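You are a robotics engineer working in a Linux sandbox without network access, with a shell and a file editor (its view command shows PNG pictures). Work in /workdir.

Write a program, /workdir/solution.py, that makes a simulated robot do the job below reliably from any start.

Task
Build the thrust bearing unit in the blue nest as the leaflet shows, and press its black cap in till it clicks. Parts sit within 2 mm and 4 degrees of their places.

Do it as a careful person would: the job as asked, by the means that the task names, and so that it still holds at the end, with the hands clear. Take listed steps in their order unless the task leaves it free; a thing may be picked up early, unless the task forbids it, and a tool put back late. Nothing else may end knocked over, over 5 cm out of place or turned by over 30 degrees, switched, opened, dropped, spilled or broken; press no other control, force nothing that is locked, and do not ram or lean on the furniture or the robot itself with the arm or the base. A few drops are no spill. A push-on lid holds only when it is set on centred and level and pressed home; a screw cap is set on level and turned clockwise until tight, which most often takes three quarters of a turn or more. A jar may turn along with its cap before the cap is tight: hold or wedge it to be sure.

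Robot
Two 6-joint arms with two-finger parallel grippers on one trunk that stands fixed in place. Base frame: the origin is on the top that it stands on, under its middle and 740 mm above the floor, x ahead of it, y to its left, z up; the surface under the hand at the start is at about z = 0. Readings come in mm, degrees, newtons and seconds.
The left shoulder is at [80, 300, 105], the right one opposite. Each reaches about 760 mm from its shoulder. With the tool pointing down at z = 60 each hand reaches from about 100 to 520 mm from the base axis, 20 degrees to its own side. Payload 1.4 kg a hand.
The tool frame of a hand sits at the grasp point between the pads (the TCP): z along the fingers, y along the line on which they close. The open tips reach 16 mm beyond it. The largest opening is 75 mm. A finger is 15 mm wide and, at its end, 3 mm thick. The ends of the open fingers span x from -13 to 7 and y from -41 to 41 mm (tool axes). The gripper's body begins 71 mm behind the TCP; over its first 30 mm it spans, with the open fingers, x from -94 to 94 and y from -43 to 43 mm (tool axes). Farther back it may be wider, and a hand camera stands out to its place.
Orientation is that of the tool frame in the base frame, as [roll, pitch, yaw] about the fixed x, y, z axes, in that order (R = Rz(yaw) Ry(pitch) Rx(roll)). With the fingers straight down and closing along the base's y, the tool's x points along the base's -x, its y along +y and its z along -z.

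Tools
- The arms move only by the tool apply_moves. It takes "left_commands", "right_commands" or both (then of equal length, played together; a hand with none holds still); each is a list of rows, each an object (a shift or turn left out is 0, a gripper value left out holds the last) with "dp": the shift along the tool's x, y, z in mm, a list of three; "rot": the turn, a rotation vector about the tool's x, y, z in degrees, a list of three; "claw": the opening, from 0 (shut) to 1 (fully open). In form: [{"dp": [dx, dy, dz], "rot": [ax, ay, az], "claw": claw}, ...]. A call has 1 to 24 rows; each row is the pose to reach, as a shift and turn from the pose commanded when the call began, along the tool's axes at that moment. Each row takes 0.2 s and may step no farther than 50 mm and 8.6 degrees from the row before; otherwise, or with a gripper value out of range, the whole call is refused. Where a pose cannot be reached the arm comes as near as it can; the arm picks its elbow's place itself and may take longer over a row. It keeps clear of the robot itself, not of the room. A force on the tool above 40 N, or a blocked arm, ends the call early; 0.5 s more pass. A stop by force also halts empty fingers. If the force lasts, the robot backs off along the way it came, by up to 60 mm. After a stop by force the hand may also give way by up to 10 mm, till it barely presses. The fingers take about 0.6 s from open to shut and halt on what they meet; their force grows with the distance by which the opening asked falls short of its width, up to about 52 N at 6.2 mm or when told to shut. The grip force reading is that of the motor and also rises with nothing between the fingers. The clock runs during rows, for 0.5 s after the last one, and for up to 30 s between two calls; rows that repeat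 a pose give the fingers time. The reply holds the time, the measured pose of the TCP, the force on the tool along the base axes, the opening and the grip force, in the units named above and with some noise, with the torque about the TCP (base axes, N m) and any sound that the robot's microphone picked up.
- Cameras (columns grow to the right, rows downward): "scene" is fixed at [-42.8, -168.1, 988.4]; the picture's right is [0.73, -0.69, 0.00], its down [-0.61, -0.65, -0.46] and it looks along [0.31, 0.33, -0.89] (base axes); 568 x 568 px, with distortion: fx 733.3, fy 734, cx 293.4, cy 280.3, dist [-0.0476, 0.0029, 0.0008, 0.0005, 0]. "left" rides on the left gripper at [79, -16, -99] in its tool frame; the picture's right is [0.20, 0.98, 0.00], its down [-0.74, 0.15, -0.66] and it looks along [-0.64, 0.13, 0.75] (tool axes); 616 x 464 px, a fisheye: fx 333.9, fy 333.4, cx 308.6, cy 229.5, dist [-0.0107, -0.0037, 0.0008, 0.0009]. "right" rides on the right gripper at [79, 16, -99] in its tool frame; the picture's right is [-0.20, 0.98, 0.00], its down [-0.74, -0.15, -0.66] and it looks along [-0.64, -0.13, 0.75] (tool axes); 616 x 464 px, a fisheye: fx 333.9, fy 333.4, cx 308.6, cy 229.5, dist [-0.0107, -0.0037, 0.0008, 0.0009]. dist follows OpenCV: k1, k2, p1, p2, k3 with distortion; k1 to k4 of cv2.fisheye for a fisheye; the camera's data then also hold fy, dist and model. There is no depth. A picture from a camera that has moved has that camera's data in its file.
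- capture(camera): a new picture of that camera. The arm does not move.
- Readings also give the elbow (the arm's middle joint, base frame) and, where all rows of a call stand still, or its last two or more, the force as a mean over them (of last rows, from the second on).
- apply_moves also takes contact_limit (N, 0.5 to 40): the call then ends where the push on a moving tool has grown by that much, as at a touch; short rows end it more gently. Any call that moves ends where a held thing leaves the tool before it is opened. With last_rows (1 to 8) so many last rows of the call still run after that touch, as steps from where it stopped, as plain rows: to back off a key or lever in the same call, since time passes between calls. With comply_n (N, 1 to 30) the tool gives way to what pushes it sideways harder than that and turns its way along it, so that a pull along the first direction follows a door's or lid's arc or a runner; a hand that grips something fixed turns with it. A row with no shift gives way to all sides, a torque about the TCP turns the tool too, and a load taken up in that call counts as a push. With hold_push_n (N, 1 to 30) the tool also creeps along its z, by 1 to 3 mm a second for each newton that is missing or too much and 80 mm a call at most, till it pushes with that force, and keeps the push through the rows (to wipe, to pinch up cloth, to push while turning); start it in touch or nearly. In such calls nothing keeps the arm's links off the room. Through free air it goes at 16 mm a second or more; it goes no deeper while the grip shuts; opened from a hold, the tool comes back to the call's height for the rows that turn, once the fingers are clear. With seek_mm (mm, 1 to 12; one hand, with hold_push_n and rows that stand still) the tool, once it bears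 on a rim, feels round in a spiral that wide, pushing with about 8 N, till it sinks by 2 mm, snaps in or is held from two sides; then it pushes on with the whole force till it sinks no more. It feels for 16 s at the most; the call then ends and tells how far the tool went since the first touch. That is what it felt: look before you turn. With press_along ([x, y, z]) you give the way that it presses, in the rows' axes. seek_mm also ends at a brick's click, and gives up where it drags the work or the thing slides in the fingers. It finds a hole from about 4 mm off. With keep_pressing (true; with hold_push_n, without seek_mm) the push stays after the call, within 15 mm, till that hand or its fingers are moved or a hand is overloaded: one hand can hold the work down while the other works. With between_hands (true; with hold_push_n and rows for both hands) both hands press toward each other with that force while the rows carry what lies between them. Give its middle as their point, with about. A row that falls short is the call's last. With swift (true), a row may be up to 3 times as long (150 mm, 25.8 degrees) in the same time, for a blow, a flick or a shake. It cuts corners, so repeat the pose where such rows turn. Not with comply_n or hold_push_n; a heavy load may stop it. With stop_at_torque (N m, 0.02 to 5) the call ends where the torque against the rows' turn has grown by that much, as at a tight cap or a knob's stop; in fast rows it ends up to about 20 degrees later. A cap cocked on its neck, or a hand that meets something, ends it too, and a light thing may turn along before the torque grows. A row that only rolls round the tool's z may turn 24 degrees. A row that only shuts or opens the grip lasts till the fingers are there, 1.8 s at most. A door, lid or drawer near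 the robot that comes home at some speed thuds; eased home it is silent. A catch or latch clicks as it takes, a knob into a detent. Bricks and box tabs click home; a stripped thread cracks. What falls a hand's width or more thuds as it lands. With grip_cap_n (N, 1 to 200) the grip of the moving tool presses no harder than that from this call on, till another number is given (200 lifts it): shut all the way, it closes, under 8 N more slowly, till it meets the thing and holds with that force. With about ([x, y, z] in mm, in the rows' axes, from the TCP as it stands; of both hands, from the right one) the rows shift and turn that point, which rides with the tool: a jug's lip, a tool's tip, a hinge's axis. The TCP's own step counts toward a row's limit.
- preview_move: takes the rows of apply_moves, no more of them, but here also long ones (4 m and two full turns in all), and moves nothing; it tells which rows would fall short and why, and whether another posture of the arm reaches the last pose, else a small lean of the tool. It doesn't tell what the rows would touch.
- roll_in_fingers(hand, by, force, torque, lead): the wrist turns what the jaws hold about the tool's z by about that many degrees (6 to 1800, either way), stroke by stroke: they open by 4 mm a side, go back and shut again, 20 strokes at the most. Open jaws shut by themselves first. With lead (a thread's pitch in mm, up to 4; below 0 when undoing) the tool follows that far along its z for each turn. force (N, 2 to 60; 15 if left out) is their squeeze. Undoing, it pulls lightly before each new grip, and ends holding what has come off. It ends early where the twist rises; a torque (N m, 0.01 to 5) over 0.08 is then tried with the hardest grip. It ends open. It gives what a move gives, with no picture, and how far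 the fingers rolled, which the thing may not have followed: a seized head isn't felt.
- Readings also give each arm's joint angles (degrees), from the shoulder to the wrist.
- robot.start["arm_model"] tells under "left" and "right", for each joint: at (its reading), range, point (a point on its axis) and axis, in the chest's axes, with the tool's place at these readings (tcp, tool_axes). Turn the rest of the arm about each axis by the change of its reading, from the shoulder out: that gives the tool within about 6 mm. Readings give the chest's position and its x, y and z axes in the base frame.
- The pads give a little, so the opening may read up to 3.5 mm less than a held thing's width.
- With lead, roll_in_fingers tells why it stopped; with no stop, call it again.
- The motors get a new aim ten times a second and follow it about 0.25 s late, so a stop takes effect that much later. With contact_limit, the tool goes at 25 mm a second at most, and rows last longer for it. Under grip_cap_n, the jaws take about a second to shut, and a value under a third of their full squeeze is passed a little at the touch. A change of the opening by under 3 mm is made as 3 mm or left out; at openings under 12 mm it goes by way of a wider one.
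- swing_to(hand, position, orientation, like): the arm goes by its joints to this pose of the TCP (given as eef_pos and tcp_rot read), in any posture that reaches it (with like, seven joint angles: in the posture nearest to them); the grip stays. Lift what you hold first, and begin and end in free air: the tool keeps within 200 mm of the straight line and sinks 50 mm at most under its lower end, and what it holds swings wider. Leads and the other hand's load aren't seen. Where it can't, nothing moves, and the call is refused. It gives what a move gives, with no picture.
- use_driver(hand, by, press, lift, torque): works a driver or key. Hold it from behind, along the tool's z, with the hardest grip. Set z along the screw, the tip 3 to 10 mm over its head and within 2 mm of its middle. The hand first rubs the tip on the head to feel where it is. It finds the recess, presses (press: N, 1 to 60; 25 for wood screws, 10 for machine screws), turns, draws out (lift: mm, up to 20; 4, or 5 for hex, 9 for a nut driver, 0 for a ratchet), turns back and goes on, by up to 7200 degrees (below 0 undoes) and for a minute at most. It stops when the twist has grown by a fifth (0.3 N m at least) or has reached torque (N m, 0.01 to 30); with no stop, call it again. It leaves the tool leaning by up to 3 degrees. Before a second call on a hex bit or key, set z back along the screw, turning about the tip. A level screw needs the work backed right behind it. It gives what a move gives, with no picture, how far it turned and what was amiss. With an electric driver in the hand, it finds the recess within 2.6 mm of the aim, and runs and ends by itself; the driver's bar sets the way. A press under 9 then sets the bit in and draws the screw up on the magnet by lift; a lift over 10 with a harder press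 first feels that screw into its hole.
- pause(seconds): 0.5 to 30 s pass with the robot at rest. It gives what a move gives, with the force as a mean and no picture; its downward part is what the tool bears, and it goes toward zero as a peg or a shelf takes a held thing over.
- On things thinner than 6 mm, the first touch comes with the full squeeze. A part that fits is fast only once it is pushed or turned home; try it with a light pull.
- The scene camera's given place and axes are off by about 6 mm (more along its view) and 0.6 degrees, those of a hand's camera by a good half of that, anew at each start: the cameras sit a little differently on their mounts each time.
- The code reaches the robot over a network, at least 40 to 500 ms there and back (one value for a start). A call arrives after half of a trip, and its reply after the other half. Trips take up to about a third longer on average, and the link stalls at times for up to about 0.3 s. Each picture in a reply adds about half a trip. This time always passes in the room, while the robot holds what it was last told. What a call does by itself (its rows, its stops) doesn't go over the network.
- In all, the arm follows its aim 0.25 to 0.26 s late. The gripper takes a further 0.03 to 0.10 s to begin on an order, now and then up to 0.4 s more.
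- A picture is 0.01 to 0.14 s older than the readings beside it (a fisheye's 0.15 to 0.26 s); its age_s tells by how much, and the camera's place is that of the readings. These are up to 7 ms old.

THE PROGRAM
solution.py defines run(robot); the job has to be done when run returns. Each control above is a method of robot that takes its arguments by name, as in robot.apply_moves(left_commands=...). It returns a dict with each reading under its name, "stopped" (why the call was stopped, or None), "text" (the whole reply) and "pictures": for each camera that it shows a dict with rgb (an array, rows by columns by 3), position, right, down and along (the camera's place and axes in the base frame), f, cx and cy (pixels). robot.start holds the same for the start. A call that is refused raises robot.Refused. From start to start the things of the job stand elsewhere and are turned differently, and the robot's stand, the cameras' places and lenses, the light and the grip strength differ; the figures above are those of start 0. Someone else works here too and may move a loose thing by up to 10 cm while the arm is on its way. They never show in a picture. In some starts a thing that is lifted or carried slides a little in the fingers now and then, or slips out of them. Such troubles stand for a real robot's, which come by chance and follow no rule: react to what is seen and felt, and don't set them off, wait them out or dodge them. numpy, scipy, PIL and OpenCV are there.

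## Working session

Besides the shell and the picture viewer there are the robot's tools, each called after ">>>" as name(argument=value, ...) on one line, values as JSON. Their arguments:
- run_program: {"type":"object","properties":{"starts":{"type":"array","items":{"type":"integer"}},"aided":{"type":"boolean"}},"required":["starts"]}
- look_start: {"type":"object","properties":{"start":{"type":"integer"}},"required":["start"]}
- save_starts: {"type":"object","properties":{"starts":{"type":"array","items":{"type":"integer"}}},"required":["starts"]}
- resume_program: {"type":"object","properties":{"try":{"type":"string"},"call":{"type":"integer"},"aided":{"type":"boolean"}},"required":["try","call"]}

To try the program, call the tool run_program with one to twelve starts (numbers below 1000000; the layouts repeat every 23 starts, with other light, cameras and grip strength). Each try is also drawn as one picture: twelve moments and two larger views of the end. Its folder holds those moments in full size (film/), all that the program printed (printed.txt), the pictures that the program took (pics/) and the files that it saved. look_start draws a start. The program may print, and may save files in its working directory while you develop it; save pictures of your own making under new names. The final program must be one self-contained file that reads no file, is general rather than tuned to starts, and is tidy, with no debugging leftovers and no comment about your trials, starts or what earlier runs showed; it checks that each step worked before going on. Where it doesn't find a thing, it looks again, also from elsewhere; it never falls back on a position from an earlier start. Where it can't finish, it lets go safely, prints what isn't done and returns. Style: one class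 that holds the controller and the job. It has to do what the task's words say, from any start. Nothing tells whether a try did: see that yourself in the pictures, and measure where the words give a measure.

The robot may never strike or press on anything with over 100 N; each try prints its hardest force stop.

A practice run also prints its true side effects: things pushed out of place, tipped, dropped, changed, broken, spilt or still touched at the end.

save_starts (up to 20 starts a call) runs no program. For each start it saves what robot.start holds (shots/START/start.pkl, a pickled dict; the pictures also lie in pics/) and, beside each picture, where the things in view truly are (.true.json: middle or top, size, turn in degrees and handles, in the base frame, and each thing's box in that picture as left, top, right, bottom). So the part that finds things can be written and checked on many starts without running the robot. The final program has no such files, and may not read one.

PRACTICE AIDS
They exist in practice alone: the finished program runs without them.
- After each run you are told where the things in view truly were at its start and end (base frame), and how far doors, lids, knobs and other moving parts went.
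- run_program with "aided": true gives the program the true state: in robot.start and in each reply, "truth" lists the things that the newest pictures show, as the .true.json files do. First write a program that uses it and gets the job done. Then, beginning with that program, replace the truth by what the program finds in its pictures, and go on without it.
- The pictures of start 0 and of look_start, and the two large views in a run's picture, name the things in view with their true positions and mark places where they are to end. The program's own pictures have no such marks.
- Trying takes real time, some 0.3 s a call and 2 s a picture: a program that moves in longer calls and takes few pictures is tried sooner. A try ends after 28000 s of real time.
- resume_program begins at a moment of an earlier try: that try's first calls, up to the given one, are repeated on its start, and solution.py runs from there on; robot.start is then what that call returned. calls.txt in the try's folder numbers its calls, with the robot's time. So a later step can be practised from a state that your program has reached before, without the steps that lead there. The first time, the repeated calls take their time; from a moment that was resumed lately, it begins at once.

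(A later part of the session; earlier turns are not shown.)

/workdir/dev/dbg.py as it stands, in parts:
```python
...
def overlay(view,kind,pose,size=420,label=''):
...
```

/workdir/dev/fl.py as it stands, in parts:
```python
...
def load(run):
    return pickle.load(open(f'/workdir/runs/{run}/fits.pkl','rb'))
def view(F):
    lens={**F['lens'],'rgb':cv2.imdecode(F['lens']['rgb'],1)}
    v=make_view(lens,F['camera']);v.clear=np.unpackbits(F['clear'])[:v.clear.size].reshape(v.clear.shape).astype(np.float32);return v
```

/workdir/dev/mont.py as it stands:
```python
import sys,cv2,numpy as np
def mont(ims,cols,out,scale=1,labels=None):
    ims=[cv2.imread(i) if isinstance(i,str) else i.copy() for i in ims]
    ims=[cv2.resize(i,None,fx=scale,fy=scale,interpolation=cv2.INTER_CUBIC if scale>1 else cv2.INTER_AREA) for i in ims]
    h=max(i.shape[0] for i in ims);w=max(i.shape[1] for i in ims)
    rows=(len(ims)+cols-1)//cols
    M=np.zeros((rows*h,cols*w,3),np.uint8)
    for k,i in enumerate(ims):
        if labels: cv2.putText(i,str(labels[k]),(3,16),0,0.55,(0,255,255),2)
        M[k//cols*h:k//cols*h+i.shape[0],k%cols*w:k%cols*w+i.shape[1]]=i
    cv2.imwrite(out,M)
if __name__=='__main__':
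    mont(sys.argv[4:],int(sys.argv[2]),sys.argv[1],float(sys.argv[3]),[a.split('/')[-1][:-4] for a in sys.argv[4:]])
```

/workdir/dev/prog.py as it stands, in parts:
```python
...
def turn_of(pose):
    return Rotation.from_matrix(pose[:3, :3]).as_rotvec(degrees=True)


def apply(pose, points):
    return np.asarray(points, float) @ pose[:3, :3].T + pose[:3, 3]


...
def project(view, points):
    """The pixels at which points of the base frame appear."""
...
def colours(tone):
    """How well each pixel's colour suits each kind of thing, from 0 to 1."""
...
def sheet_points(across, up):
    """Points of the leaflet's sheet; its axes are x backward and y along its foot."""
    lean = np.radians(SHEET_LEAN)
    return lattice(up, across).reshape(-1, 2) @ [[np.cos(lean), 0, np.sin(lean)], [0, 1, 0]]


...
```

```bash
cd /workdir/dev; sed -n 420,660p src/d_job.py; cat dbg.py; cat fl.py ed.py mk.sh
```

```text
        self.ruled_out.append(place)
        self.near_hand = min(HANDS, key=lambda hand: reach_of(hand, frame(place)))
        self.learn_nest(self.near_hand, place)
        middle = self.arms[self.near_hand].nest[:3, 3] * (1, 1, 0)
        for arm in self.arms.values():
            arm.nest = arm.nest if arm.knows_nest else frame(middle)
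        for _, seen in spot(self.bench, "nest", 0, middle, (30, 30))[:1]:
            self.scene_shift = frame((middle - seen).clip(-40, 40))
        self.leaflet, self.ruled_out = self.scene_shift @ self.leaflet, []
        return True

    def pick(self, kind):
        """Finds a part, grips it and lifts it."""
        place = self.hints.pop() if self.hints else self.search(kind)
        self.ruled_out.append(place)
        plan = self.grasp_plan(kind, frame((*place[:2], PEG_SHOULDER * (kind in RINGS))), HANDS)
        hand = plan.hand
        if plan.goes_on and not self.arms[hand].knows_nest:
            self.learn_nest(hand, self.arms[hand].nest[:3, 3])
        self.park(but=hand)
        self.travel(hand, above(plan.tool))
        view = self.look(hand)
        part = self.locate(hand, view, kind, place)
        if part is None:
            raise RuntimeError(f"no {kind} lies where one seemed to be")
        self.ruled_out.pop()
        on_peg = kind in RINGS and abs(part[2, 3] - PEG_SHOULDER) < 6
        plan = self.grasp_plan(kind, part, [hand], None if on_peg else without(view, cover(view, bulk(kind, part), 3)))
        hold = grasp(kind, plan.lean)
        hold = raised(hold, max(-tip_height(hold) - on_peg, 0))
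        self.arms[hand].opening = min(GRIP_WIDTH[kind] + 18, WIDE)

        def aim():
            return stance(hand, part, plan.twist) @ hold

        self.travel(hand, raised(aim(), max(55 - tip_height(aim()), 35)))
        for height in (22, 0):
            part = self.measure(self.look(hand), kind, [part], (3, 3, 3, 1, 1, 0.01), 16)
            self.glide(hand, raised(aim(), height + 1.5), 8)
        for _ in range(3):
            part = self.measure(self.look(hand), kind, [part], (1.5, 1.5, 1.5, 1, 1, 0.01), 10)
            if abs(self.miss(hand, aim())[2]) < (0.7 if kind in RINGS else 1.5) and norm(self.miss(hand, aim())) < 2:
                break
            self.settle(hand, aim(), 1.0, 0.6)
        self.jaws(hand, 0)
        self.last_hand = hand
        if abs(self.width(hand) + 1.5 - GRIP_WIDTH[kind]) > 4:
            self.rise(hand)
            raise RuntimeError(f"the fingers missed the {kind}")
        self.load = SimpleNamespace(kind=kind, held=inv(hold))
        self.ruled_out = []
        self.glide(hand, raised(self.tool(hand), 10), 3)
        self.glide(hand, raised(aim(), max(CARRY + 3 - part[2, 3], 22)), 15)
        self.look_at_load(hand)
        return hand

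    def look_at_load(self, hand):
        """Measures how the part sits in the fingers; gives the view of all else."""
        view, tool, load = self.look(hand), self.tool(hand), self.load
        try:
            part = self.measure(view, load.kind, [tool @ load.held], (2, 0.3, 2, 1, 4, 0.01), 14, 0.55)
        except RuntimeError:
            guesses = [tool @ frame(PAD + slide, (0, turn, 0)) @ frame(-PAD) @ load.held
                       for turn in range(-30, 31, 15) for slide in [(0, 0, 0), (5, 0, 0), (-5, 0, 0), (0, 0, 5)]]
            part = self.measure(view, load.kind, guesses, (2, 0.3, 2, 1, 4, 0.01), 14, 0.35)
        load.held = inv(tool) @ part
        return without(view, cover(view, bulk(load.kind, part), 3))

    def insert(self, hand):
        """Carries the part to the nest, lines it up by the camera and lowers it in."""
        load = self.load
        if not self.arms[hand].knows_nest:
            raise RuntimeError(f"the {hand} hand can't get at the nest")
        gap = 8 if load.kind in RINGS else 5
        entry = None
        for step in range(10):
            if entry is None or abs(lean_of(aim) - lean_of(plan.tool)) > 7:
                plan = self.easiest(self.entry_plans(hand, load.kind, load.held), f"put the {load.kind} in as it is held")
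                entry = plan.entry
                self.travel(hand, raised(plan.tool, CARRY - MOUTH[load.kind]))
            axis = self.measure_nest(hand, self.look_at_load(hand))
            joints = joints_for(hand, axis @ entry @ inv(load.held))
            aim = links(hand, joints - (0, np.degrees(gap / reach_of(hand, axis)), 0, 0, 0, 0))[-1]
            miss = self.miss(hand, aim)
            if norm(miss) > 7 or tilt_of(inv(aim) @ self.tool(hand)) > 4:
                self.glide(hand, aim, 5)
            elif norm(miss[:2]) > 0.6 + 0.08 * step or abs(miss[2]) > 2.5:
                self.settle(hand, aim, 0.45, 1.8)
            else:
                break
        self.sink(hand, gap + 3 + (0 if load.kind in RINGS else MOUTH[load.kind] - SEATS[self.done]))
        self.rise(hand)

    def set_down(self, hand):
        """Sets the part down on bare bench, where it can be gripped afresh."""
        taker = self.near_hand
        patch, plans = np.vstack([circle(radius, 0, radius // 2) for radius in (10, 25, 40, 55, 70)]), []
        hold = inv(self.load.held)
        hold = frame(turn=(0, lean_of(hold) - np.clip(lean_of(hold), -16, 50), 0)) @ hold
        for place in lattice(range(140, 561, 35), range(-420, 421, 35), [0]).reshape(-1, 3):
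            part = frame(place)
            tool = stance(hand, part) @ hold
            points = patch + place
            if apply(tool, HAND_BALLS[-1, :3])[2] < 80:
                points = np.vstack([points, patch + apply(tool, HAND_BALLS[-1, :3]) * (1, 1, 0)])
            bare = colours(tones_at(self.bench, points))["bench"].sum() / len(points)
            cost = (600 * (1 - bare) + 0.05 * norm(self.miss(hand, tool)) + 0.15 * abs(reach_of(taker, part) - 310)
                    + min(self.strain(taker, stance(taker, part) @ grasp(self.load.kind, 4)), 100))
            plans.append(self.plan(hand, tool, cost))
        tool = self.easiest(plans, f"set the {self.load.kind} down").tool
        if (self.tool(hand) @ self.load.held)[2, 3] < CARRY - 8:
            self.glide(hand, raised(self.tool(hand), CARRY - (self.tool(hand) @ self.load.held)[2, 3]), 8)
        self.travel(hand, raised(tool, CARRY))
        self.glide(hand, raised(tool, 8), 8)
        self.sink(hand, 16)
        self.hints.append(apply(tool, PAD))
        self.rise(hand)

    def free_hands(self):
        """Leaves both hands empty, open and above the things."""
        for hand in HANDS:
            if self.is_holding(hand):
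                self.set_down(hand)
            elif self.arms[hand].opening == 0:
                self.hints.append(apply(self.tool(hand), PAD))
            self.rise(hand)

    def coax(self, hand, axis, twist):
        """Closes the fingertips just above the cup's rim, which pushes in a ring that has caught on it."""
        poses = {lean: grasp("washer", lean) for lean in range(-8, 33, 4)}
        goal = self.easiest([self.plan(hand, stance(hand, axis, twist) @ raised(pose, RIM + 1.2 - tip_height(pose)), abs(lean))
                             for lean, pose in poses.items()], "centre the ring").tool
        self.travel(hand, raised(goal, 25))
        self.glide(hand, goal, 8)
        self.settle(hand, goal, 1.0, 0.6)
        self.jaws(hand, 48)
        self.jaws(hand, WIDE)
        self.rise(hand)

    def is_in(self, hand):
        """Looks whether the part that is due lies in its seat; helps a ring in that has caught on the rim."""
        kind = ORDER[self.done]
        for twist in (0, 60, -60, None):
            view = self.hover(hand, self.arms[hand].nest)
            axis = self.measure_nest(hand, view)
            if self.shows(view, axis, self.done):
                return True
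            stray = self.locate(hand, view, kind, axis[:3, 3])
            offset = np.inf if stray is None else norm((inv(axis) @ stray)[:2, 3])
            if 7 * (kind in RINGS) < offset < 55:
                self.hints.append(stray[:3, 3])
                return False
            if kind not in RINGS or self.shows(view, axis, self.done - 1):
                return False
            if twist is not None:
                self.coax(hand, axis, twist)
        raise RuntimeError(f"the {kind} lies askew in the cup")

    def add_part(self):
        """Checks on the last try at the part that is due, and makes another if that left it out."""
        if self.last_hand:
            seated = self.is_in(self.last_hand if self.arms[self.last_hand].knows_nest else self.near_hand)
            self.last_hand = None
            if seated:
                self.done, self.hints = self.done + 1, []
                return True
        self.insert(self.pick(ORDER[self.done]))
        return False

    def press_cap(self):
        """Presses on the cap's knob with the shut fingertips, harder each time, till it clicks."""
        hand = self.near_hand
        axis = self.measure_nest(hand, self.hover(hand, self.arms[hand].nest))
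        if not self.clicked:
            goal = self.easiest([self.plan(hand, axis @ frame((2, 0, 60), (0, 180 - lean, 0)) @ frame((-6, 0, -16)), abs(lean - 8))
                                 for lean in range(0, 33, 4)], "press the cap").tool
            self.jaws(hand, 0)
            self.glide(hand, goal, 8)
            self.settle(hand, goal, 1, 2)
            self.sink(hand, 11)
            for force in range(15, 46, 5):
                self.push(hand, force)
                if self.clicked:
                    break
            self.rise(hand)
        view = self.hover(hand, self.arms[hand].nest)
        if not self.shows(view, self.measure_nest(hand, view), len(ORDER) - 1):
            raise RuntimeError("the cap does not sit straight")
        if not self.clicked:
            raise RuntimeError("the cap has not clicked")
        return True

    def survey(self):
        """Draws the hands back and finds the leaflet."""
        self.first_views = self.first_views or [self.overview(), *map(self.look, HANDS)]
        for hand in HANDS:
            self.relax(hand)
        self.park()
        self.leaflet = find_leaflet([self.overview(), self.first_views[0]])
        return True

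    def withdraw(self):
        self.park()
        return True

    def persist(self, step, tries):
        """Repeats a step, each time with free hands, till it reports that it is done."""
        reason = "it would not go in"
        for _ in range(tries):
            try:
                self.free_hands()
                if step():
                    return
            except (RuntimeError, self.robot.Refused) as trouble:
                reason = trouble
        raise RuntimeError(reason)

    def build(self):
        try:
            self.persist(self.survey, 3)
            self.persist(self.find_nest, 4)
            for _ in ORDER:
                self.persist(self.add_part, 16)
            self.persist(self.press_cap, 3)
            print("The unit is built, and its cap has clicked in.")
        except RuntimeError as trouble:
            left = [f"putting in the {kind}" for kind in ORDER[self.done:]] + ["pressing the cap home"]
            print(f"Not done: {', '.join(left)} ({trouble}).")
        try:
            self.persist(self.withdraw, 3)
        except RuntimeError as trouble:
            print(f"Not done: drawing the hands back ({trouble}).")


def run(robot):
    BearingJob(robot).build()
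"""dev hooks: logs calls and fits, saves overlays"""
import prog,pickle,os,time,sys,traceback
from prog import *
np.set_printoptions(precision=1,suppress=True,linewidth=200)
FITS=[];N=[0];LOG=[];PICS={}
def log(*a): LOG.append(' '.join(str(x) for x in a))
def say(*a): log(*a);print(*a)
def overlay(view,kind,pose,size=420,label=''):
    P,_=prog.outline(kind,(inv(pose)@view.camera)[:3,3]);uv=project(view,apply(pose,P))
    ok=sample(view.clear,uv[None])[0]>.99
    c=(uv.min(0)+uv.max(0))/2;r=max((uv.max(0)-uv.min(0)).max()/2+14,30);k=size/2/r
    im=cv2.warpAffine(view.lens['rgb'][...,::-1].astype(np.uint8),np.array([[k,0,size/2-k*c[0]],[0,k,size/2-k*c[1]]]),(size,size),flags=cv2.INTER_CUBIC)
    im=(255*(im/255.)**.7).astype(np.uint8)
    for q,o in zip(uv,ok):
        if o: cv2.circle(im,tuple((((q-c)*k+size/2)*8).astype(int)),6,(0,0,255),-1,cv2.LINE_AA,3)
    cv2.putText(im,label,(3,16),0,.55,(0,255,255),2)
    return im
def keep(view,**k):
    N[0]+=1;i=id(view.lens['rgb'])
    if i not in PICS: PICS[i]=(view.lens['rgb'],{**view.lens,'rgb':cv2.imencode('.png',view.lens['rgb'].astype(np.uint8))[1]})
    FITS.append(dict(n=N[0],lens=PICS[i][1],camera=view.camera,clear=np.packbits(view.clear>.5),**k));return N[0]
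_fit=prog.fit;LAST=[]
def fit(view,kind,guess,spread,*a,**k):
    pose,s=_fit(view,kind,guess,spread,*a,**k);LAST.append((s,pose,guess));return pose,s
prog.fit=fit
def tone(view,kind,pose):
    if kind not in FACE_HEIGHT: return ''
    t=tones_at(view,apply(pose,circle(20.5,FACE_HEIGHT[kind])))
    return 'tone '+' '.join('%.2f'%x for x in np.median(t,0)) if len(t) else 'tone none'
class Spy:
    def __init__(s,r): s.r=r;s.n=0;s.truth={};s.first={};s.take(r.start)
    def take(s,o):
        for t in o.get('truth') or []: s.truth[t['name']]=t;s.first.setdefault(t['name'],t)
    def __getattr__(s,k):
        f=getattr(s.r,k)
        if k in('start','Refused'): return f
        def g(**kw):
            s.n+=1
            try: o=f(**kw)
            except Exception as e: say('   !refused',s.n,k,str(e)[:200]);raise
            s.take(o)
            ex=[l for l in o.get('text','').split('\n') if not l.startswith(('left_','right_','chest','time_s','left joints allow','right joints allow','stops so far'))] if k not in('capture','preview_move') else []
            if o.get('stopped') or ex: log('   !call',s.n,k,o.get('stopped'),[e[:300] for e in ex])
            if k=='preview_move' and 'fall short' in o['text']: log('   preview',s.n,o['text'][:260].replace('\n',' | '))
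            return o
        return g
def traced(cls):
    class T(cls):
        def glide(s,hand,goal,step,by=()):
            st=max(s.strain(hand,p) for p in way(hand,[s.tool(hand),*by,goal],30));r=super().glide(hand,goal,step,by)
            log(f'  c{s.robot.n} glide',hand,goal[:3,3],'by',[int(reach_of(hand,b)) for b in by],'strain %.0f'%st,'miss',s.tool(hand)[:3,3]-goal[:3,3],'dq',s.joints(hand)-joints_for(hand,goal))
        def settle(s,hand,goal,*a,**k):
            n=s.robot.n;r=super().settle(hand,goal,*a,**k)
            log(f'  c{s.robot.n} settle {s.robot.n-n} calls miss',apply(s.tool(hand),PAD)-apply(goal,PAD),'rot',turn_of(inv(goal)@s.tool(hand)))
        def jaws(s,hand,*a,**k):
            t=s.tool(hand);r=super().jaws(hand,*a,**k)
            log(f'  c{s.robot.n} jaws',a,s.reading[hand+'_grip_width'],s.reading[hand+'_grip_force'],'moved',(inv(t)@s.tool(hand))[:3,3])
        def sink(s,hand,d):
            def rel(t):
                if s.is_holding(hand) and s.axis is not None:
                    e=inv(s.axis)@s.tool(hand)@s.load.held;log(f'REL c{s.robot.n}',s.load.kind,t,e[:3,3]-(0,0,MOUTH[s.load.kind]),turn_of(e),s.reading[hand+'_ft_force'])
            rel('before');super().sink(hand,d);rel('down')
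        def push(s,hand,f):
            super().push(hand,f);log(f'PUSH c{s.robot.n}',f,s.clicked,apply(inv(s.axis)@s.tool(hand),(6,0,16)))
        def measure_nest(s,hand,view):
            s.axis=super().measure_nest(hand,view);return s.axis
        axis=None
        def persist(s,step,*a,**k):
            def st():
                try: return step()
                except Exception as e: say(f'TROUBLE c{s.robot.n} done={s.done}',str(e)[:150]);raise
            return super().persist(st,*a,**k)
        def free_hands(s):
            try: super().free_hands()
            except Exception as e: say(f'TROUBLE(free) c{s.robot.n}',str(e)[:150]);raise
        def set_down(s,hand):
            say(f'SETDOWN c{s.robot.n}',hand,s.load.kind);super().set_down(hand)
        def coax(s,*a):
            say(f'COAX c{s.robot.n}');super().coax(*a)
        def search(s,kind):
            p=super().search(kind);log(f'SEARCH c{s.robot.n}',kind,p);return p
        def sightings(s,view,kind):
            r=super().sightings(view,kind);log('    seen#',keep(view,what='seen',kind=kind,leaflet=s.leaflet),kind,view.lens['model'],[(round(float(a),2),*map(int,p)) for a,p in sorted(r,key=lambda x:-x[0])[:5]]);return r
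        def easiest(s,plans,purpose):
            n=s.robot.n;p=super().easiest(plans,purpose)
            log(f'PLAN c{s.robot.n}',purpose,p.hand,p.tool[:3,3],'lean %.0f'%lean_of(p.tool),getattr(p,'lean',''),'twist',getattr(p,'twist',''),'cost %.0f strain %.0f'%(p.cost,s.strain(p.hand,p.tool)),'previews',s.robot.n-n);return p
        def look_at_load(s,hand):
            h=s.load.held;v=super().look_at_load(hand);e=inv(h)@s.load.held;log('  HELD',s.load.kind,e[:3,3],turn_of(e),'tip %.1f'%tip_height(inv(s.load.held)));return v
        def measure(s,view,kind,guesses,spread,reach,*a):
            LAST.clear()
            try: return super().measure(view,kind,guesses,spread,reach,*a)
            finally:
                if LAST:
                    sup,pose,guess=max(LAST,key=lambda x:x[0]);d=inv(guess)@pose
                    log(f'    fit#{keep(view,what="fit",kind=kind,guess=guess,spread=spread,a=(reach,),pose=pose,s=sup)} c{s.robot.n} {kind} sup {sup:.2f} at',pose[:3,3],'tilt',np.degrees(pose[:2,2]),'d',d[:3,3],turn_of(d))
        def locate(s,hand,view,kind,place):
            LAST.clear();p=super().locate(hand,view,kind,place)
            sup,pose,_=([x for x in LAST if x[1] is p] or [max(LAST,key=lambda x:x[0],default=(0,frame(place),0))])[0]
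            log(f'LOCATE#{keep(view,what="locate",kind=kind,place=place,pose=pose,s=sup,nest=s.arms[hand].nest)} c{s.robot.n}',kind,'NONE' if p is None else 'ok',f'sup {sup:.2f} at',pose[:3,3],'tilt',np.degrees(pose[:2,2]),tone(view,kind,pose),'place',place);return p
        def shows(s,view,axis,layer):
            LAST.clear();r=super().shows(view,axis,layer);sup,pose,guess=LAST[-1];d=inv(guess)@pose
            log(f'SHOWS#{keep(view,what="shows",kind=ORDER[layer],axis=axis,layer=layer,pose=pose,s=sup)} c{s.robot.n}',layer,ORDER[layer],r,f'sup {sup:.2f}',d[:3,3],'tilt %.1f'%tilt_of(d),tone(view,ORDER[layer],pose));return r
        def send(s,hand,*a,**k):
            super().send(hand,*a,**k)
            if norm(s.reading[hand+'_ft_force'])>11: log(f'  c{s.robot.n} FORCE',s.reading[hand+'_ft_force'],s.reading[hand+'_eef_pos'],s.reading[hand+'_tcp_rot'])
        def leaf(s,t):
            th=s.robot.truth.get('leaflet')
            if th:
                e=inv(frame(th['centre'][:2]+[0],(0,0,th['yaw']+90))@frame((-95,0,0)))@s.leaflet;log('LEAF',t,e[:2,3],'%.1f'%turn_of(e)[2],'shift',s.scene_shift[:2,3])
        def survey(s):
            r=super().survey();s.leaf('raw');return r
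        def find_nest(s):
            r=super().find_nest();s.leaf('shifted');return r
    return T
def run(robot,wrap=lambda c:c):
    spy=Spy(robot);job=wrap(traced(BearingJob))(spy)
    try: job.build()
    except Exception: say(traceback.format_exc())
    finally:
        try:
            spy.capture(camera='scene')
            say('MOVED',[(k,(np.array(spy.truth[k]['centre'])-spy.first[k]['centre']).tolist(),spy.truth[k]['yaw']-spy.first[k]['yaw']) for k in('leaflet','peg board') if k in spy.first and norm(np.array(spy.truth[k]['centre'])-spy.first[k]['centre'])>1.5])
        except Exception as e: say('x',e)
        say('END calls',spy.n,'time',job.reading['time_s'],'done',job.done,'clicked',job.clicked)
        pickle.dump(FITS,open('fits.pkl','wb'));open('log.txt','w').write('\n'.join(LOG)+'\n')
"""offline access to saved fits"""
import prog,pickle,glob,sys
from prog import *
from mont import mont
np.set_printoptions(precision=2,suppress=True,linewidth=200)
def load(run):
    return pickle.load(open(f'/workdir/runs/{run}/fits.pkl','rb'))
def view(F):
    lens={**F['lens'],'rgb':cv2.imdecode(F['lens']['rgb'],1)}
    v=make_view(lens,F['camera']);v.clear=np.unpackbits(F['clear'])[:v.clear.size].reshape(v.clear.shape).astype(np.float32);return v
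class Ed:
    def __init__(s,f): s.f='/workdir/dev/'+f;s.s=open(s.f).read()
    def __call__(s,a,b):
        assert s.s.count(a)==1,(s.s.count(a),a)
        s.s=s.s.replace(a,b);open(s.f,'w').write(s.s)
    def between(s,a,b,new):
        i=s.s.index(a);j=s.s.index(b,i+1);s.s=s.s[:i]+new+s.s[j:];open(s.f,'w').write(s.s)
cd /workdir/dev; cat src/*.py > prog.py
```

```bash
cd /workdir; ls; ls runs | tail -60; df -h . | tail -1; cat solution.py; cat dev/b3.py dev/b5.py dev/st.py
```

```text
dev
pics
runs
shots
solution.py
start0
012_start10
013_start10
014_start0
014_start10
014_start13
016_start1
016_start11
016_start18
016_start19
016_start9
017_start0
017_start12
017_start14
017_start15
017_start17
017_start2
017_start3
017_start4
017_start5
017_start6
017_start7
017_start8
018_start10
018_start103
018_start16
018_start20
018_start21
018_start22
018_start27
018_start29
018_start41
018_start48
018_start74
018_start80
/dev/vda        252G  4.4G   77G   6% /
import sys; sys.path.insert(0,'/workdir/dev')
from dbg import run
from prog import *
import pickle,glob,sys,time,json
from mont import mont
np.set_printoptions(precision=2,suppress=True,linewidth=200)
def truth(s):
    T={}
    for c in ['scene','left','right']:
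        for t in json.load(open(f'/workdir/shots/{s}/pics/000_{c}.true.json'))['things']: T[(t['name'],tuple(t['centre']))]=t
    return list(T.values())
S=sorted(int(f.split('/')[-1]) for f in glob.glob('../shots/*'))
def sview(s):
    d=pickle.load(open(f'../shots/{s}/start.pkl','rb'))
    v=make_view(d['pictures']['scene'],camera_of(d['pictures']['scene']))
    for h in HANDS: assert abs(links(h,joints_for(h,pose_of(d,h)))[-1]-pose_of(d,h)).max()<1e-6
    return d,without(v,*[shadow(v,arm_balls(h,joints_for(h,pose_of(d,h)))) for h in HANDS],shadow(v,MAST))
if __name__=='__main__':
  ims=[]
  for s in S:
    d,v=sview(s);t=time.time()
    Lf=find_leaflet(v);t=time.time()-t
    th=[t for t in truth(s) if t['name']=='leaflet'][0]
    Lt=frame(th['centre'][:2]+[0],(0,0,th['yaw']+90))@frame((-95,0,0))
    e=inv(Lt)@Lf;print(s,e[:2,3],turn_of(e)[2].round(1),round(t,2),end=' | ')
    if s<23:
        im=(v.lens['rgb'][...,::-1]*(1-(1-v.clear[...,None])*[.5,.5,0])).astype(np.uint8).copy()
        cv2.polylines(im,[project(v,apply(Lf,sheet_points([-210,210],[0,300])))[[0,1,3,2]].astype(np.int32)],True,(0,255,255),2);ims.append(im)
  mont(ims,6,'v.png',.58,list(range(23)))
from b3 import *
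NAME={'cup':'cup','washer':'washer','cage':'cage','cap':'cap'}
st={}
for s in S:
    d,v=sview(s)
    hv=[hand_view(d['pictures'][h],pose_of(d,h),inv(pose_of(d,h))@camera_of(d['pictures'][h]),75) for h in HANDS]
    Lf=find_leaflet(v);T=truth(s)
    th=[t for t in T if t['name']=='leaflet'][0]
    Lt=frame(th['centre'][:2]+[0],(0,0,th['yaw']+90))@frame((-95,0,0))
    e=inv(Lt)@Lf
    if abs(e[0,3])>20 or abs(e[1,3])>30 or abs(turn_of(e)[2])>4: print('leaf',s,e[:2,3],turn_of(e)[2].round(1))
    if len(sys.argv)>1: continue
    v=without(v,cover(v,apply(Lf,sheet_points([-210,210],[15,300]))))
    for k in EDGES:
        c=spot(v,k,22 if k in('washer','cage') else 0,(350,0),500)
        tr=[np.array(t['centre'][:2]) for t in T if k in t['name']]
        if k=='nest': st.setdefault(k,[[],[]])[0].append((round(float(c[0][0]),2) if c else 0,s));st[k][1].append((round(float(c[1][0]),2) if len(c)>1 else 0,s));continue
        for t in tr: st.setdefault(k,[[],[]])[0].append((round(float(max([a for a,p in c if norm(p[:2]-t)<35]+[0])),2),s))
        st[k][1].append(max([(round(float(a),2),s,*map(int,p[:2])) for a,p in c if all(norm(p[:2]-t)>35 for t in tr)]+[(0,s)]))
for k in st: print(k,'true',sorted(st[k][0])[:30],np.median([a[0] for a in st[k][0]]),'\n  false',sorted(st[k][1])[::-1][:16])
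import re,sys,glob,numpy as np,collections
np.set_printoptions(precision=2,suppress=True,linewidth=200)
D=collections.defaultdict(list)
num=lambda s:[float(x) for x in re.findall(r'-?\d+\.?\d*',s)]
fs=[f for a in sys.argv[1:] for f in sorted(glob.glob(f'/workdir/runs/{a}*/log.txt'))]
for f in fs:
    r=f.split('/')[-2].replace('_start',':')
    for l in open(f):
        w=l.split()
        if not w: continue
        B=[num(b) for b in re.findall(r'\[([^\]]*)\]',l)]
        def add(k,v,t=w[0]): D[k].append((v,r+re.sub('[A-Za-z]','',t)))
        if w[0].startswith('SHOWS'):
            k=f'shows {w[2]} {w[4]}';add(k+' sup',float(w[6]))
            if w[4]=='True':
                add(k+' z',B[0][2]);add('shows xy',np.hypot(*B[0][:2]));add('shows tilt',float(l.split('tilt')[1].split()[0]))
                if w[2]=='1': add(k+' pale',float(w[-1]))
                if w[2]=='4': add(k+' light',float(w[-3]))
        elif w[0].startswith('LOCATE'):
            add(f'locate {w[2]} {w[3]} sup',float(w[5]))
            if w[3]=='ok': add('locate z',B[0][2]);add('locate tilt',np.hypot(*B[1]))
        elif w[0].startswith('fit#'): add('fit '+w[2],float(w[4]))
        elif w[0]=='LEAF': add('leaf '+w[1],np.hypot(*B[0]))
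        elif w[0]=='REL' and w[3]=='down' and abs(B[0][0])+abs(B[0][1])<30:
            k='rel '+('ring' if w[2] in('washer','cage') else w[2])
            add(k+' x',B[0][0]+(.1*B[1][1] if 'ring' in k else 0),'#'+w[1]);add(k+' y',B[0][1],'#'+w[1]);add(k+' z',B[0][2],'#'+w[1]);add('rel F',np.linalg.norm(B[2]),'#'+w[1])
        elif w[0]=='HELD' and w[1] in('washer','cage'): add('held tip '+w[1],float(w[-1]))
        elif len(w)>1 and w[1]=='glide':
            add('glide miss',np.linalg.norm(B[-2]),'#'+w[0])
            if 'strain' in l: add('glide strain',float(l.split('strain')[1].split()[0]),'#'+w[0])
        elif len(w)>1 and w[1]=='settle': add('settle calls',float(w[2]),'#'+w[0])
        elif w[0]=='PUSH' and w[3]=='True': add('push',float(w[2]))
        elif w[0]=='PLAN': add('previews',float(w[-1]),'#'+w[1])
for k in sorted(D):
    a=sorted(D[k]);f=lambda x:f'{x[0]:.2f}({x[1]})'
    print(k,'n',len(a),'|',*map(f,a[:2]),'| med %.2f |'%a[len(a)//2][0],*map(f,a[-2:]))
```

```bash
cd /workdir/runs/018_start16; ls . film; grep -n -E "seen#.*cap|SEARCH|TROUBLE|LOCATE|LEAF" log.txt | sed -n 1,90p | cut -c1-200
```

```text
.:
calls.txt
film
film.png
fits.pkl
log.txt
pics
printed.txt
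solution.py

film:
00_0s.png
01_687s.png
02_870s.png
03_947s.png
04_1040s.png
05_1106s.png
06_1136s.png
07_1187s.png
08_1237s.png
09_1262s.png
10_1286s.png
11_1296s.png
3:LEAF raw [13.7 11.4] -0.8 shift [0. 0.]
10:SEARCH c13 nest [277.  102.5   0. ]
14:LEAF shifted [ 2.6 10. ] -0.8 shift [-11.  -2.]
22:SEARCH c22 cup [236.5 -85.    0. ]
25:LOCATE#14 c26 cup ok sup 0.69 at [240.1 -85.1   2.1] tilt [ 0.2 -0.1] tone -0.47 1.00 -0.14 place [236.5 -85.    0. ]
71:SEARCH c69 washer [389.5 255.5  22. ]
74:LOCATE#35 c73 washer ok sup 0.82 at [389.1 254.8  20.3] tilt [ 0.8 -0.8] tone -0.04 0.03 0.19 place [389.5 255.5  22. ]
122:SEARCH c118 cage [388. 332.  22.]
125:LOCATE#57 c122 cage ok sup 0.75 at [385.2 330.1  21.9] tilt [ 0.6 -0.5] tone -0.36 0.37 0.19 place [388. 332.  22.]
173:SEARCH c167 washer [392.5 180.5  22. ]
176:LOCATE#79 c171 washer ok sup 0.81 at [392.5 180.9  21. ] tilt [ 1.1 -0.5] tone -0.02 0.04 0.18 place [392.5 180.5  22. ]
213:    seen# 93 cap radial [(1.15, 292, -217, 0), (0.5, 76, -224, 0), (0.48, 79, 225, 0), (0.44, 688, 461, 0), (0.31, 409, 165, 0)]
214:    seen# 94 cap fisheye [(0.29, 382, 174, 0), (0.27, 370, 339, 0), (0.27, 394, 195, 0), (0.22, 391, 273, 0), (0.22, 626, 561, 0)]
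215:    seen# 95 cap fisheye [(0.28, 353, -569, 0), (0.21, 503, -572, 0)]
217:    seen# 96 cap radial [(0.9, 281, -218, 0), (0.49, 67, 222, 0), (0.48, 65, -227, 0), (0.44, 451, 545, 0), (0.43, 461, -359, 0)]
218:    seen# 97 cap fisheye [(0.47, 376, 339, 0), (0.45, 364, 176, 0), (0.32, 376, 257, 0), (0.3, 520, 623, 0)]
219:    seen# 98 cap fisheye [(1.02, 281, -230, 0), (0.28, 181, -572, 0), (0.21, 529, -628, 0), (0.2, 325, -574, 0), (0.2, 290, -574, 0)]
220:SEARCH c208 cap [ 281.5 -230.5    0. ]
225:TROUBLE c213 done=4 the nest is not where it was expected
226:    seen# 100 cap radial [(0.5, 76, -224, 0), (0.48, 79, 225, 0), (0.44, 688, 461, 0), (0.31, 409, 165, 0), (0.27, 403, 276, 0)]
227:    seen# 101 cap fisheye [(0.29, 382, 174, 0), (0.27, 370, 339, 0), (0.27, 394, 195, 0), (0.22, 391, 273, 0), (0.22, 626, 561, 0)]
228:    seen# 102 cap fisheye [(0.28, 353, -569, 0), (0.21, 503, -572, 0)]
230:    seen# 103 cap radial [(0.48, 65, -226, 0), (0.48, 67, 222, 0), (0.44, 463, -355, 0), (0.42, 395, 338, 0), (0.4, 451, 546, 0)]
231:    seen# 104 cap fisheye [(0.46, 376, 339, 0), (0.46, 362, 176, 0), (0.31, 376, 258, 0), (0.31, 520, 624, 0)]
232:    seen# 105 cap fisheye [(0.28, 187, -572, 0), (0.25, 215, -572, 0), (0.21, 542, -628, 0), (0.2, 322, -574, 0)]
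234:    seen# 106 cap radial [(0.49, 67, 222, 0), (0.49, 65, -226, 0), (0.41, 463, -355, 0), (0.39, 400, 164, 0), (0.37, 461, -334, 0)]
235:    seen# 107 cap fisheye [(0.51, 379, 341, 0), (0.49, 373, 176, 0), (0.33, 257, -505, 0), (0.32, 10, -20, 0), (0.3, 383, 252, 0)]
237:    seen# 108 cap radial [(0.49, 65, -226, 0), (0.49, 389, 336, 0), (0.48, 55, 222, 0), (0.38, 400, 164, 0), (0.37, 461, -356, 0)]
238:    seen# 109 cap fisheye [(0.47, 386, 177, 0), (0.31, 35, -271, 0), (0.27, 383, 252, 0), (0.27, 361, 282, 0), (0.23, -20, -94, 0)]
241:    seen# 110 cap radial [(0.5, 67, 222, 0), (0.46, 65, -224, 0), (0.44, 446, -100, 0), (0.41, 451, 539, 0), (0.4, 391, 335, 0)]
242:    seen# 111 cap fisheye [(0.37, 361, 330, 0), (0.37, 17, 3, 0), (0.36, 752, -575, 0), (0.36, 386, 339, 0), (0.34, 703, -298, 0)]
244:    seen# 112 cap radial [(0.49, 67, 222, 0), (0.41, 391, 335, 0), (0.4, 451, 539, 0), (0.39, 400, 164, 0), (0.36, 233, 75, 0)]
245:    seen# 113 cap fisheye [(0.36, 26, 287, 0), (0.31, -17, 84, 0), (0.27, 16, 23, 0)]
248:    seen# 114 cap radial [(0.49, 391, 335, 0), (0.48, 67, 222, 0), (0.48, 65, -227, 0), (0.44, 451, -355, 0), (0.39, 449, -334, 0)]
249:    seen# 115 cap fisheye [(0.5, 386, 180, 0), (0.42, 379, 339, 0), (0.3, 383, 252, 0), (0.29, 617, 378, 0), (0.2, 713, 338, 0)]
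251:    seen# 116 cap radial [(0.49, 391, 335, 0), (0.48, 65, -227, 0), (0.47, 67, 222, 0), (0.42, 451, -355, 0), (0.39, 449, -334, 0)]
252:    seen# 117 cap fisheye [(0.43, 379, 342, 0), (0.35, 779, 669, 0), (0.28, 500, 642, 0), (0.26, 368, 302, 0), (0.25, 775, 563, 0)]
255:    seen# 118 cap radial [(0.49, 67, 222, 0), (0.45, 65, -226, 0), (0.43, 449, 539, 0), (0.43, 395, 338, 0), (0.38, 400, 164, 0)]
256:    seen# 119 cap fisheye [(0.28, 344, -580, 0), (0.25, 20, -589, 0), (0.25, 103, -586, 0), (0.25, 434, -577, 0), (0.25, 241, -583, 0)]
258:    seen# 120 cap radial [(0.49, 67, 222, 0), (0.43, 449, 539, 0), (0.43, 65, -226, 0), (0.42, 395, 338, 0), (0.39, 398, 164, 0)]
259:    seen# 121 cap fisheye [(0.38, 587, -565, 0), (0.27, 67, -589, 0), (0.23, 535, -638, 0), (0.2, 760, -634, 0), (0.2, 688, -605, 0)]
260:SEARCH c256 cap [379. 341.   0.]
264:LOCATE#122 c262 cap NONE sup 0.33 at [420.8 245.6 -30.6] tilt [-28.1  -3.9] tone -0.50 -0.04 0.20 place [379. 341.   0.]
265:TROUBLE c262 done=4 no cap lies where one seemed to be
266:    seen# 123 cap radial [(0.5, 76, -224, 0), (0.48, 79, 225, 0), (0.44, 688, 461, 0), (0.31, 409, 165, 0), (0.27, 403, 276, 0)]
267:    seen# 124 cap fisheye [(0.29, 382, 174, 0), (0.27, 394, 195, 0), (0.22, 391, 273, 0), (0.22, 626, 561, 0), (0.2, 392, 237, 0)]
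268:    seen# 125 cap fisheye [(0.28, 353, -569, 0), (0.21, 503, -572, 0)]
270:    seen# 126 cap radial [(0.48, 65, -227, 0), (0.48, 67, 222, 0), (0.43, 461, -362, 0), (0.4, 452, 540, 0), (0.39, 400, 164, 0)]
271:    seen# 127 cap fisheye [(0.43, 359, 176, 0), (0.31, 374, 257, 0), (0.29, 512, 609, 0)]
272:    seen# 128 cap fisheye [(0.28, 185, -572, 0), (0.21, 518, -623, 0), (0.2, 346, -575, 0)]
274:    seen# 129 cap radial [(0.49, 67, 222, 0), (0.48, 65, -226, 0), (0.4, 461, -362, 0), (0.39, 400, 164, 0), (0.37, 461, -340, 0)]
275:    seen# 130 cap fisheye [(0.47, 373, 174, 0), (0.33, 8, -16, 0), (0.32, 254, -506, 0), (0.3, 370, 257, 0), (0.28, 356, -172, 0)]
277:    seen# 131 cap radial [(0.48, 65, -227, 0), (0.47, 53, 221, 0), (0.39, 400, 164, 0), (0.37, 461, -362, 0), (0.36, 461, -340, 0)]
278:    seen# 132 cap fisheye [(0.48, 388, 179, 0), (0.29, 32, -268, 0), (0.28, 383, 252, 0), (0.28, 362, 285, 0), (0.23, -12, -92, 0)]
281:    seen# 133 cap radial [(0.5, 67, 222, 0), (0.48, 445, -100, 0), (0.46, 65, -223, 0), (0.41, 454, 539, 0), (0.38, 400, 164, 0)]
282:    seen# 134 cap fisheye [(0.39, 17, 14, 0), (0.34, 754, -575, 0), (0.34, 725, -295, 0), (0.32, 284, 120, 0), (0.29, 370, 230, 0)]
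284:    seen# 135 cap radial [(0.49, 67, 222, 0), (0.4, 454, 539, 0), (0.39, 400, 164, 0), (0.36, 226, 93, 0), (0.31, 394, 260, 0)]
285:    seen# 136 cap fisheye [(0.35, 25, 294, 0), (0.3, -17, 84, 0), (0.28, 16, 21, 0), (0.22, 307, 162, 0)]
288:    seen# 137 cap radial [(0.48, 65, -226, 0), (0.48, 67, 222, 0), (0.43, 454, -361, 0), (0.39, 400, 164, 0), (0.36, 454, -340, 0)]
289:    seen# 138 cap fisheye [(0.51, 385, 180, 0), (0.31, 383, 252, 0), (0.28, 614, 378, 0), (0.21, 712, 317, 0), (0.21, 712, 335, 0)]
291:    seen# 139 cap radial [(0.48, 65, -227, 0), (0.47, 67, 222, 0), (0.41, 454, -361, 0), (0.39, 400, 164, 0), (0.36, 454, -340, 0)]
292:    seen# 140 cap fisheye [(0.35, 779, 669, 0), (0.27, 775, 563, 0), (0.27, 778, 537, 0), (0.27, 368, 302, 0), (0.26, 779, 596, 0)]
295:    seen# 141 cap radial [(0.48, 67, 222, 0), (0.44, 65, -226, 0), (0.41, 455, 537, 0), (0.4, 400, 164, 0), (0.3, 394, 260, 0)]
296:    seen# 142 cap fisheye [(0.28, 344, -581, 0), (0.25, 17, -589, 0), (0.25, 239, -583, 0), (0.25, 103, -586, 0), (0.24, 434, -580, 0)]
298:    seen# 143 cap radial [(0.49, 67, 222, 0), (0.43, 65, -226, 0), (0.41, 455, 537, 0), (0.39, 398, 164, 0), (0.31, 394, 260, 0)]
299:    seen# 144 cap fisheye [(0.39, 586, -563, 0), (0.28, 67, -589, 0), (0.21, 262, -580, 0), (0.2, 700, -610, 0), (0.2, 760, -634, 0)]
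300:SEARCH c305 cap [385.  180.5   0. ]
304:LOCATE#145 c311 cap NONE sup 0.30 at [397.  166.2  -0.7] tilt [ 4.4 24.1] tone -0.67 -0.03 0.18 place [385.  180.5   0. ]
305:TROUBLE c311 done=4 no cap lies where one seemed to be
306:    seen# 146 cap radial [(0.5, 76, -224, 0), (0.48, 79, 225, 0), (0.44, 688, 461, 0), (0.27, 403, 276, 0), (0.24, 227, 623, 0)]
307:    seen# 147 cap fisheye [(0.22, 391, 273, 0), (0.22, 626, 561, 0), (0.2, 392, 237, 0)]
308:    seen# 148 cap fisheye [(0.28, 353, -569, 0), (0.21, 503, -572, 0)]
310:    seen# 149 cap radial [(0.49, 67, 222, 0), (0.49, 65, -226, 0), (0.43, 458, -359, 0), (0.41, 448, 539, 0), (0.37, 457, -337, 0)]
311:    seen# 150 cap fisheye [(0.3, 374, 257, 0), (0.3, 509, 612, 0)]
312:    seen# 151 cap fisheye [(0.28, 184, -572, 0), (0.2, 515, -622, 0), (0.2, 350, -575, 0), (0.2, 328, -575, 0)]
314:    seen# 152 cap radial [(0.5, 67, 222, 0), (0.49, 65, -226, 0), (0.4, 458, -359, 0), (0.36, 457, -337, 0), (0.23, 395, 224, 0)]
315:    seen# 153 cap fisheye [(0.35, 8, -19, 0), (0.3, 257, -506, 0), (0.29, 370, 257, 0), (0.26, 368, -184, 0), (0.25, 310, -500, 0)]
317:    seen# 154 cap radial [(0.51, 53, 221, 0), (0.49, 65, -226, 0), (0.38, 458, -359, 0), (0.36, 457, -337, 0), (0.31, 394, 260, 0)]
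318:    seen# 155 cap fisheye [(0.31, 25, -281, 0), (0.28, 385, 266, 0), (0.27, -14, -94, 0), (0.26, 359, 281, 0)]
321:    seen# 156 cap radial [(0.49, 67, 222, 0), (0.47, 448, -98, 0), (0.47, 65, -223, 0), (0.41, 455, 542, 0), (0.31, 394, 260, 0)]
322:    seen# 157 cap fisheye [(0.39, 17, 15, 0), (0.36, 752, -574, 0), (0.33, 727, -298, 0), (0.33, 707, -293, 0), (0.3, 287, 126, 0)]
324:    seen# 158 cap radial [(0.5, 67, 222, 0), (0.41, 455, 542, 0), (0.36, 226, 90, 0), (0.31, 394, 260, 0)]
325:    seen# 159 cap fisheye [(0.36, 25, 285, 0), (0.29, -17, 86, 0), (0.27, 1, 15, 0)]
328:    seen# 160 cap radial [(0.48, 65, -227, 0), (0.47, 67, 222, 0), (0.45, 455, -356, 0), (0.38, 454, -335, 0), (0.3, 395, 257, 0)]
329:    seen# 161 cap fisheye [(0.31, 383, 254, 0), (0.28, 616, 377, 0), (0.21, 712, 315, 0), (0.21, 712, 260, 0), (0.21, 712, 288, 0)]
331:    seen# 162 cap radial [(0.49, 65, -227, 0), (0.47, 67, 222, 0), (0.43, 455, -358, 0), (0.38, 454, -335, 0), (0.32, 394, 260, 0)]
332:    seen# 163 cap fisheye [(0.33, 779, 668, 0), (0.27, 500, 644, 0), (0.26, 367, 303, 0), (0.26, 779, 596, 0), (0.25, 775, 563, 0)]
335:    seen# 164 cap radial [(0.49, 67, 222, 0), (0.45, 454, 540, 0), (0.43, 65, -226, 0), (0.3, 394, 260, 0), (0.22, 374, 296, 0)]
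336:    seen# 165 cap fisheye [(0.28, 346, -580, 0), (0.26, 434, -578, 0), (0.25, 22, -589, 0), (0.24, 41, -587, 0), (0.24, 239, -583, 0)]
338:    seen# 166 cap radial [(0.49, 67, 222, 0), (0.44, 454, 540, 0), (0.43, 65, -226, 0), (0.31, 394, 260, 0), (0.21, 374, 296, 0)]
```

```bash
cd /workdir/dev; sed -n 220,226p ../runs/018_start16/log.txt | cut -c1-220; cat > t1.py <<'E'
from fl import *
import dbg
F=[f for f in load('018_start16') if f['n']==99][0]
v=view(F);print(F['s'],F['pose'][:3,3],turn_of(F['pose']))
im=(v.lens['rgb'][...,::-1]*(1-(1-v.clear[...,None])*[.5,.5,0])).astype(np.uint8)
mont([im,dbg.overlay(v,'nest',F['pose'],464)],2,'v.png',1,['a','b'])
E
python3 t1.py; cat mont.py; grep -h -A1 "glide" ../runs/01[78]*/log.txt | grep "nest sup" | awk '{print $5}' | sort -n | head -20
```

```text
SEARCH c208 cap [ 281.5 -230.5    0. ]
PLAN c209 take the cap right [ 281.2 -230.6   38.7] lean 12 12 twist 0 cost 14 strain 0 previews 1
PLAN c210 get at the nest right [279.8 101.3  38.7] lean 12  twist  cost 8 strain 0 previews 1
  c211 glide right [279.8 101.3  88.9] by [] strain 0 miss [-2.8  1.9  5.5] dq [ 0.3 -0.6 -0.1  0.1 -0.3  0. ]
    fit#99 c213 nest sup 0.49 at [284.9 115.7   5.8] tilt [-2.9 -2.5] d [-1.5  0.1  5.8] [-2.9 -2.5  1.7]
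TROUBLE c213 done=4 the nest is not where it was expected
    seen# 100 cap radial [(0.5, 76, -224, 0), (0.48, 79, 225, 0), (0.44, 688, 461, 0), (0.31, 409, 165, 0), (0.27, 403, 276, 0)]
0.48994487778130796 [284.9 115.7   5.8] [-0.4 -4.2 91.7]
import sys,cv2,numpy as np
def mont(ims,cols,out,scale=1,labels=None):
    ims=[cv2.imread(i) if isinstance(i,str) else i.copy() for i in ims]
    ims=[cv2.resize(i,None,fx=scale,fy=scale,interpolation=cv2.INTER_CUBIC if scale>1 else cv2.INTER_AREA) for i in ims]
    h=max(i.shape[0] for i in ims);w=max(i.shape[1] for i in ims)
    rows=(len(ims)+cols-1)//cols
    M=np.zeros((rows*h,cols*w,3),np.uint8)
    for k,i in enumerate(ims):
        if labels: cv2.putText(i,str(labels[k]),(3,16),0,0.55,(0,255,255),2)
        M[k//cols*h:k//cols*h+i.shape[0],k%cols*w:k%cols*w+i.shape[1]]=i
    cv2.imwrite(out,M)
if __name__=='__main__':
    mont(sys.argv[4:],int(sys.argv[2]),sys.argv[1],float(sys.argv[3]),[a.split('/')[-1][:-4] for a in sys.argv[4:]])
0.48
0.48
0.48
0.49
0.49
0.51
0.52
0.53
0.54
0.55
0.55
0.58
0.59
0.59
0.59
0.59
0.60
0.62
0.63
0.63
```

View /workdir/dev/v.png

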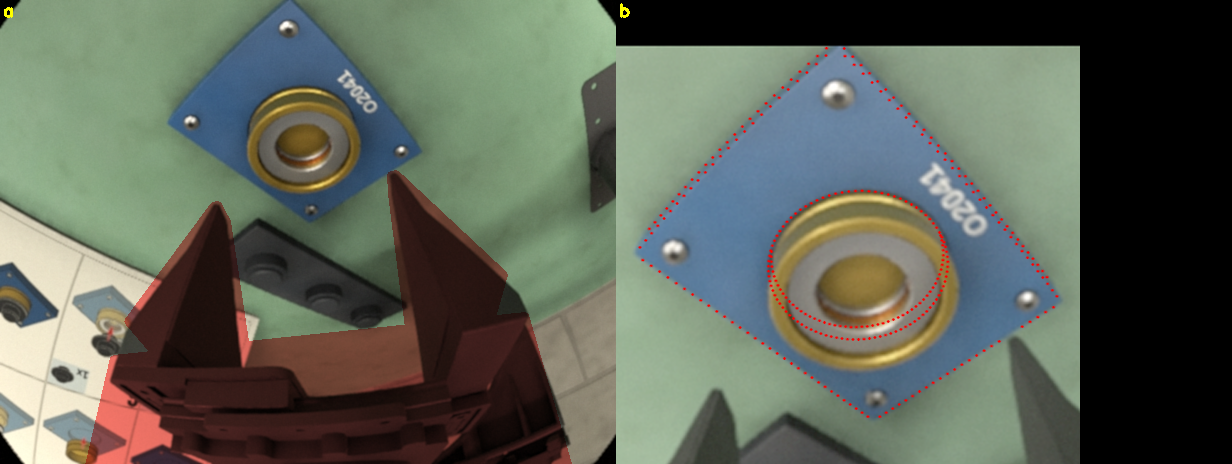

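```bash
cd /workdir/dev; head -30 ../runs/018_start103/log.txt | cut -c1-200; ls ../runs/018_start103/pics | head; cat > t1.py <<'E'
from fl import *
import dbg
Fs=[f for f in load('018_start103') if f['what']=='seen' and f['lens']['model']!='fisheye'][:2]
ims=[]
for F in Fs:
    v=view(F);im=v.lens['rgb'][...,::-1].astype(np.uint8).copy()
    cv2.polylines(im,[project(v,apply(F['leaflet'],sheet_points([-210,210],[0,300])))[[0,1,3,2]].astype(np.int32)],True,(0,255,255),2);ims.append(im)
t=colours(v.tone);ims.append((np.dstack([t['paper'],t['bench'],t['paper']])*255).astype(np.uint8))
mont(ims,3,'v.png',1)
E
python3 t1.py
```

```text
  c6 glide left [230.  297.4 125. ] by [] strain 0 miss [-0.4 -0.2  3.3] dq [-0.1 -0.4 -0.5  0.5 -0.1 -0.1]
  c8 glide right [ 230.  -298.3  125. ] by [] strain 7 miss [-0.7  0.6  3.3] dq [ 0.3 -0.9 -0.2  0.3  0.1  0.1]
LEAF raw [197.1 106. ] -115.8 shift [0. 0.]
    seen# 1 nest radial [(0.7, 349, -235, 0)]
    seen# 2 nest fisheye []
    seen# 3 nest fisheye [(0.58, 335, -235, 0), (0.48, 506, -107, 0), (0.23, 472, -37, 0)]
    seen# 4 nest radial [(0.66, 349, -235, 0)]
    seen# 5 nest fisheye []
    seen# 6 nest fisheye [(0.7, 329, -233, 0), (0.51, 457, -11, 0), (0.22, 367, -284, 0)]
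SEARCH c13 nest [ 329.5 -233.5    0. ]
TROUBLE c13 done=0 there is no room to get at the nest
    seen# 7 nest radial []
    seen# 8 nest fisheye []
    seen# 9 nest fisheye [(0.48, 506, -107, 0), (0.23, 472, -37, 0)]
    seen# 10 nest radial []
    seen# 11 nest fisheye []
    seen# 12 nest fisheye [(0.51, 457, -11, 0), (0.21, 370, -283, 0)]
  c17 glide left [222.3 183.2 155. ] by [] strain 8 miss [-0.5  2.5 -1. ] dq [0.3 0.  0.3 0.2 0.  0.9]
    seen# 13 nest radial [(0.22, 551, -185, 0)]
    seen# 14 nest fisheye [(0.51, 292, -211, 0)]
  c21 glide left [234.5 397.7 155. ] by [170, 170] strain 9 miss [ 1.2  2.1 -1.9] dq [-0.2  0.3  0.2 -0.6 -0.6  0.3]
    seen# 15 nest radial [(0.22, 551, -185, 0)]
    seen# 16 nest fisheye []
  c25 glide left [162.3 471.9 155. ] by [170, 170] strain 8 miss [ 0.   0.6 -0.2] dq [-0.2  0.   0.  -0.1 -0.3  0. ]
    seen# 17 nest radial [(0.22, 551, -185, 0)]
    seen# 18 nest fisheye []
SEARCH c28 nest [457.  -11.5   0. ]
  c29 glide left [230.  297.4 125. ] by [] strain 8 miss [-1.2 -0.7  0.3] dq [ 0.1 -0.6  0.3 -0.1  0.5  0.8]
TROUBLE c30 done=0 there is no room to get at the nest
    seen# 19 nest radial []
000_left.json
000_left.png
000_right.json
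000_right.png
000_scene.json
000_scene.png
001_scene.json
001_scene.png
002_left.json
002_left.png
```

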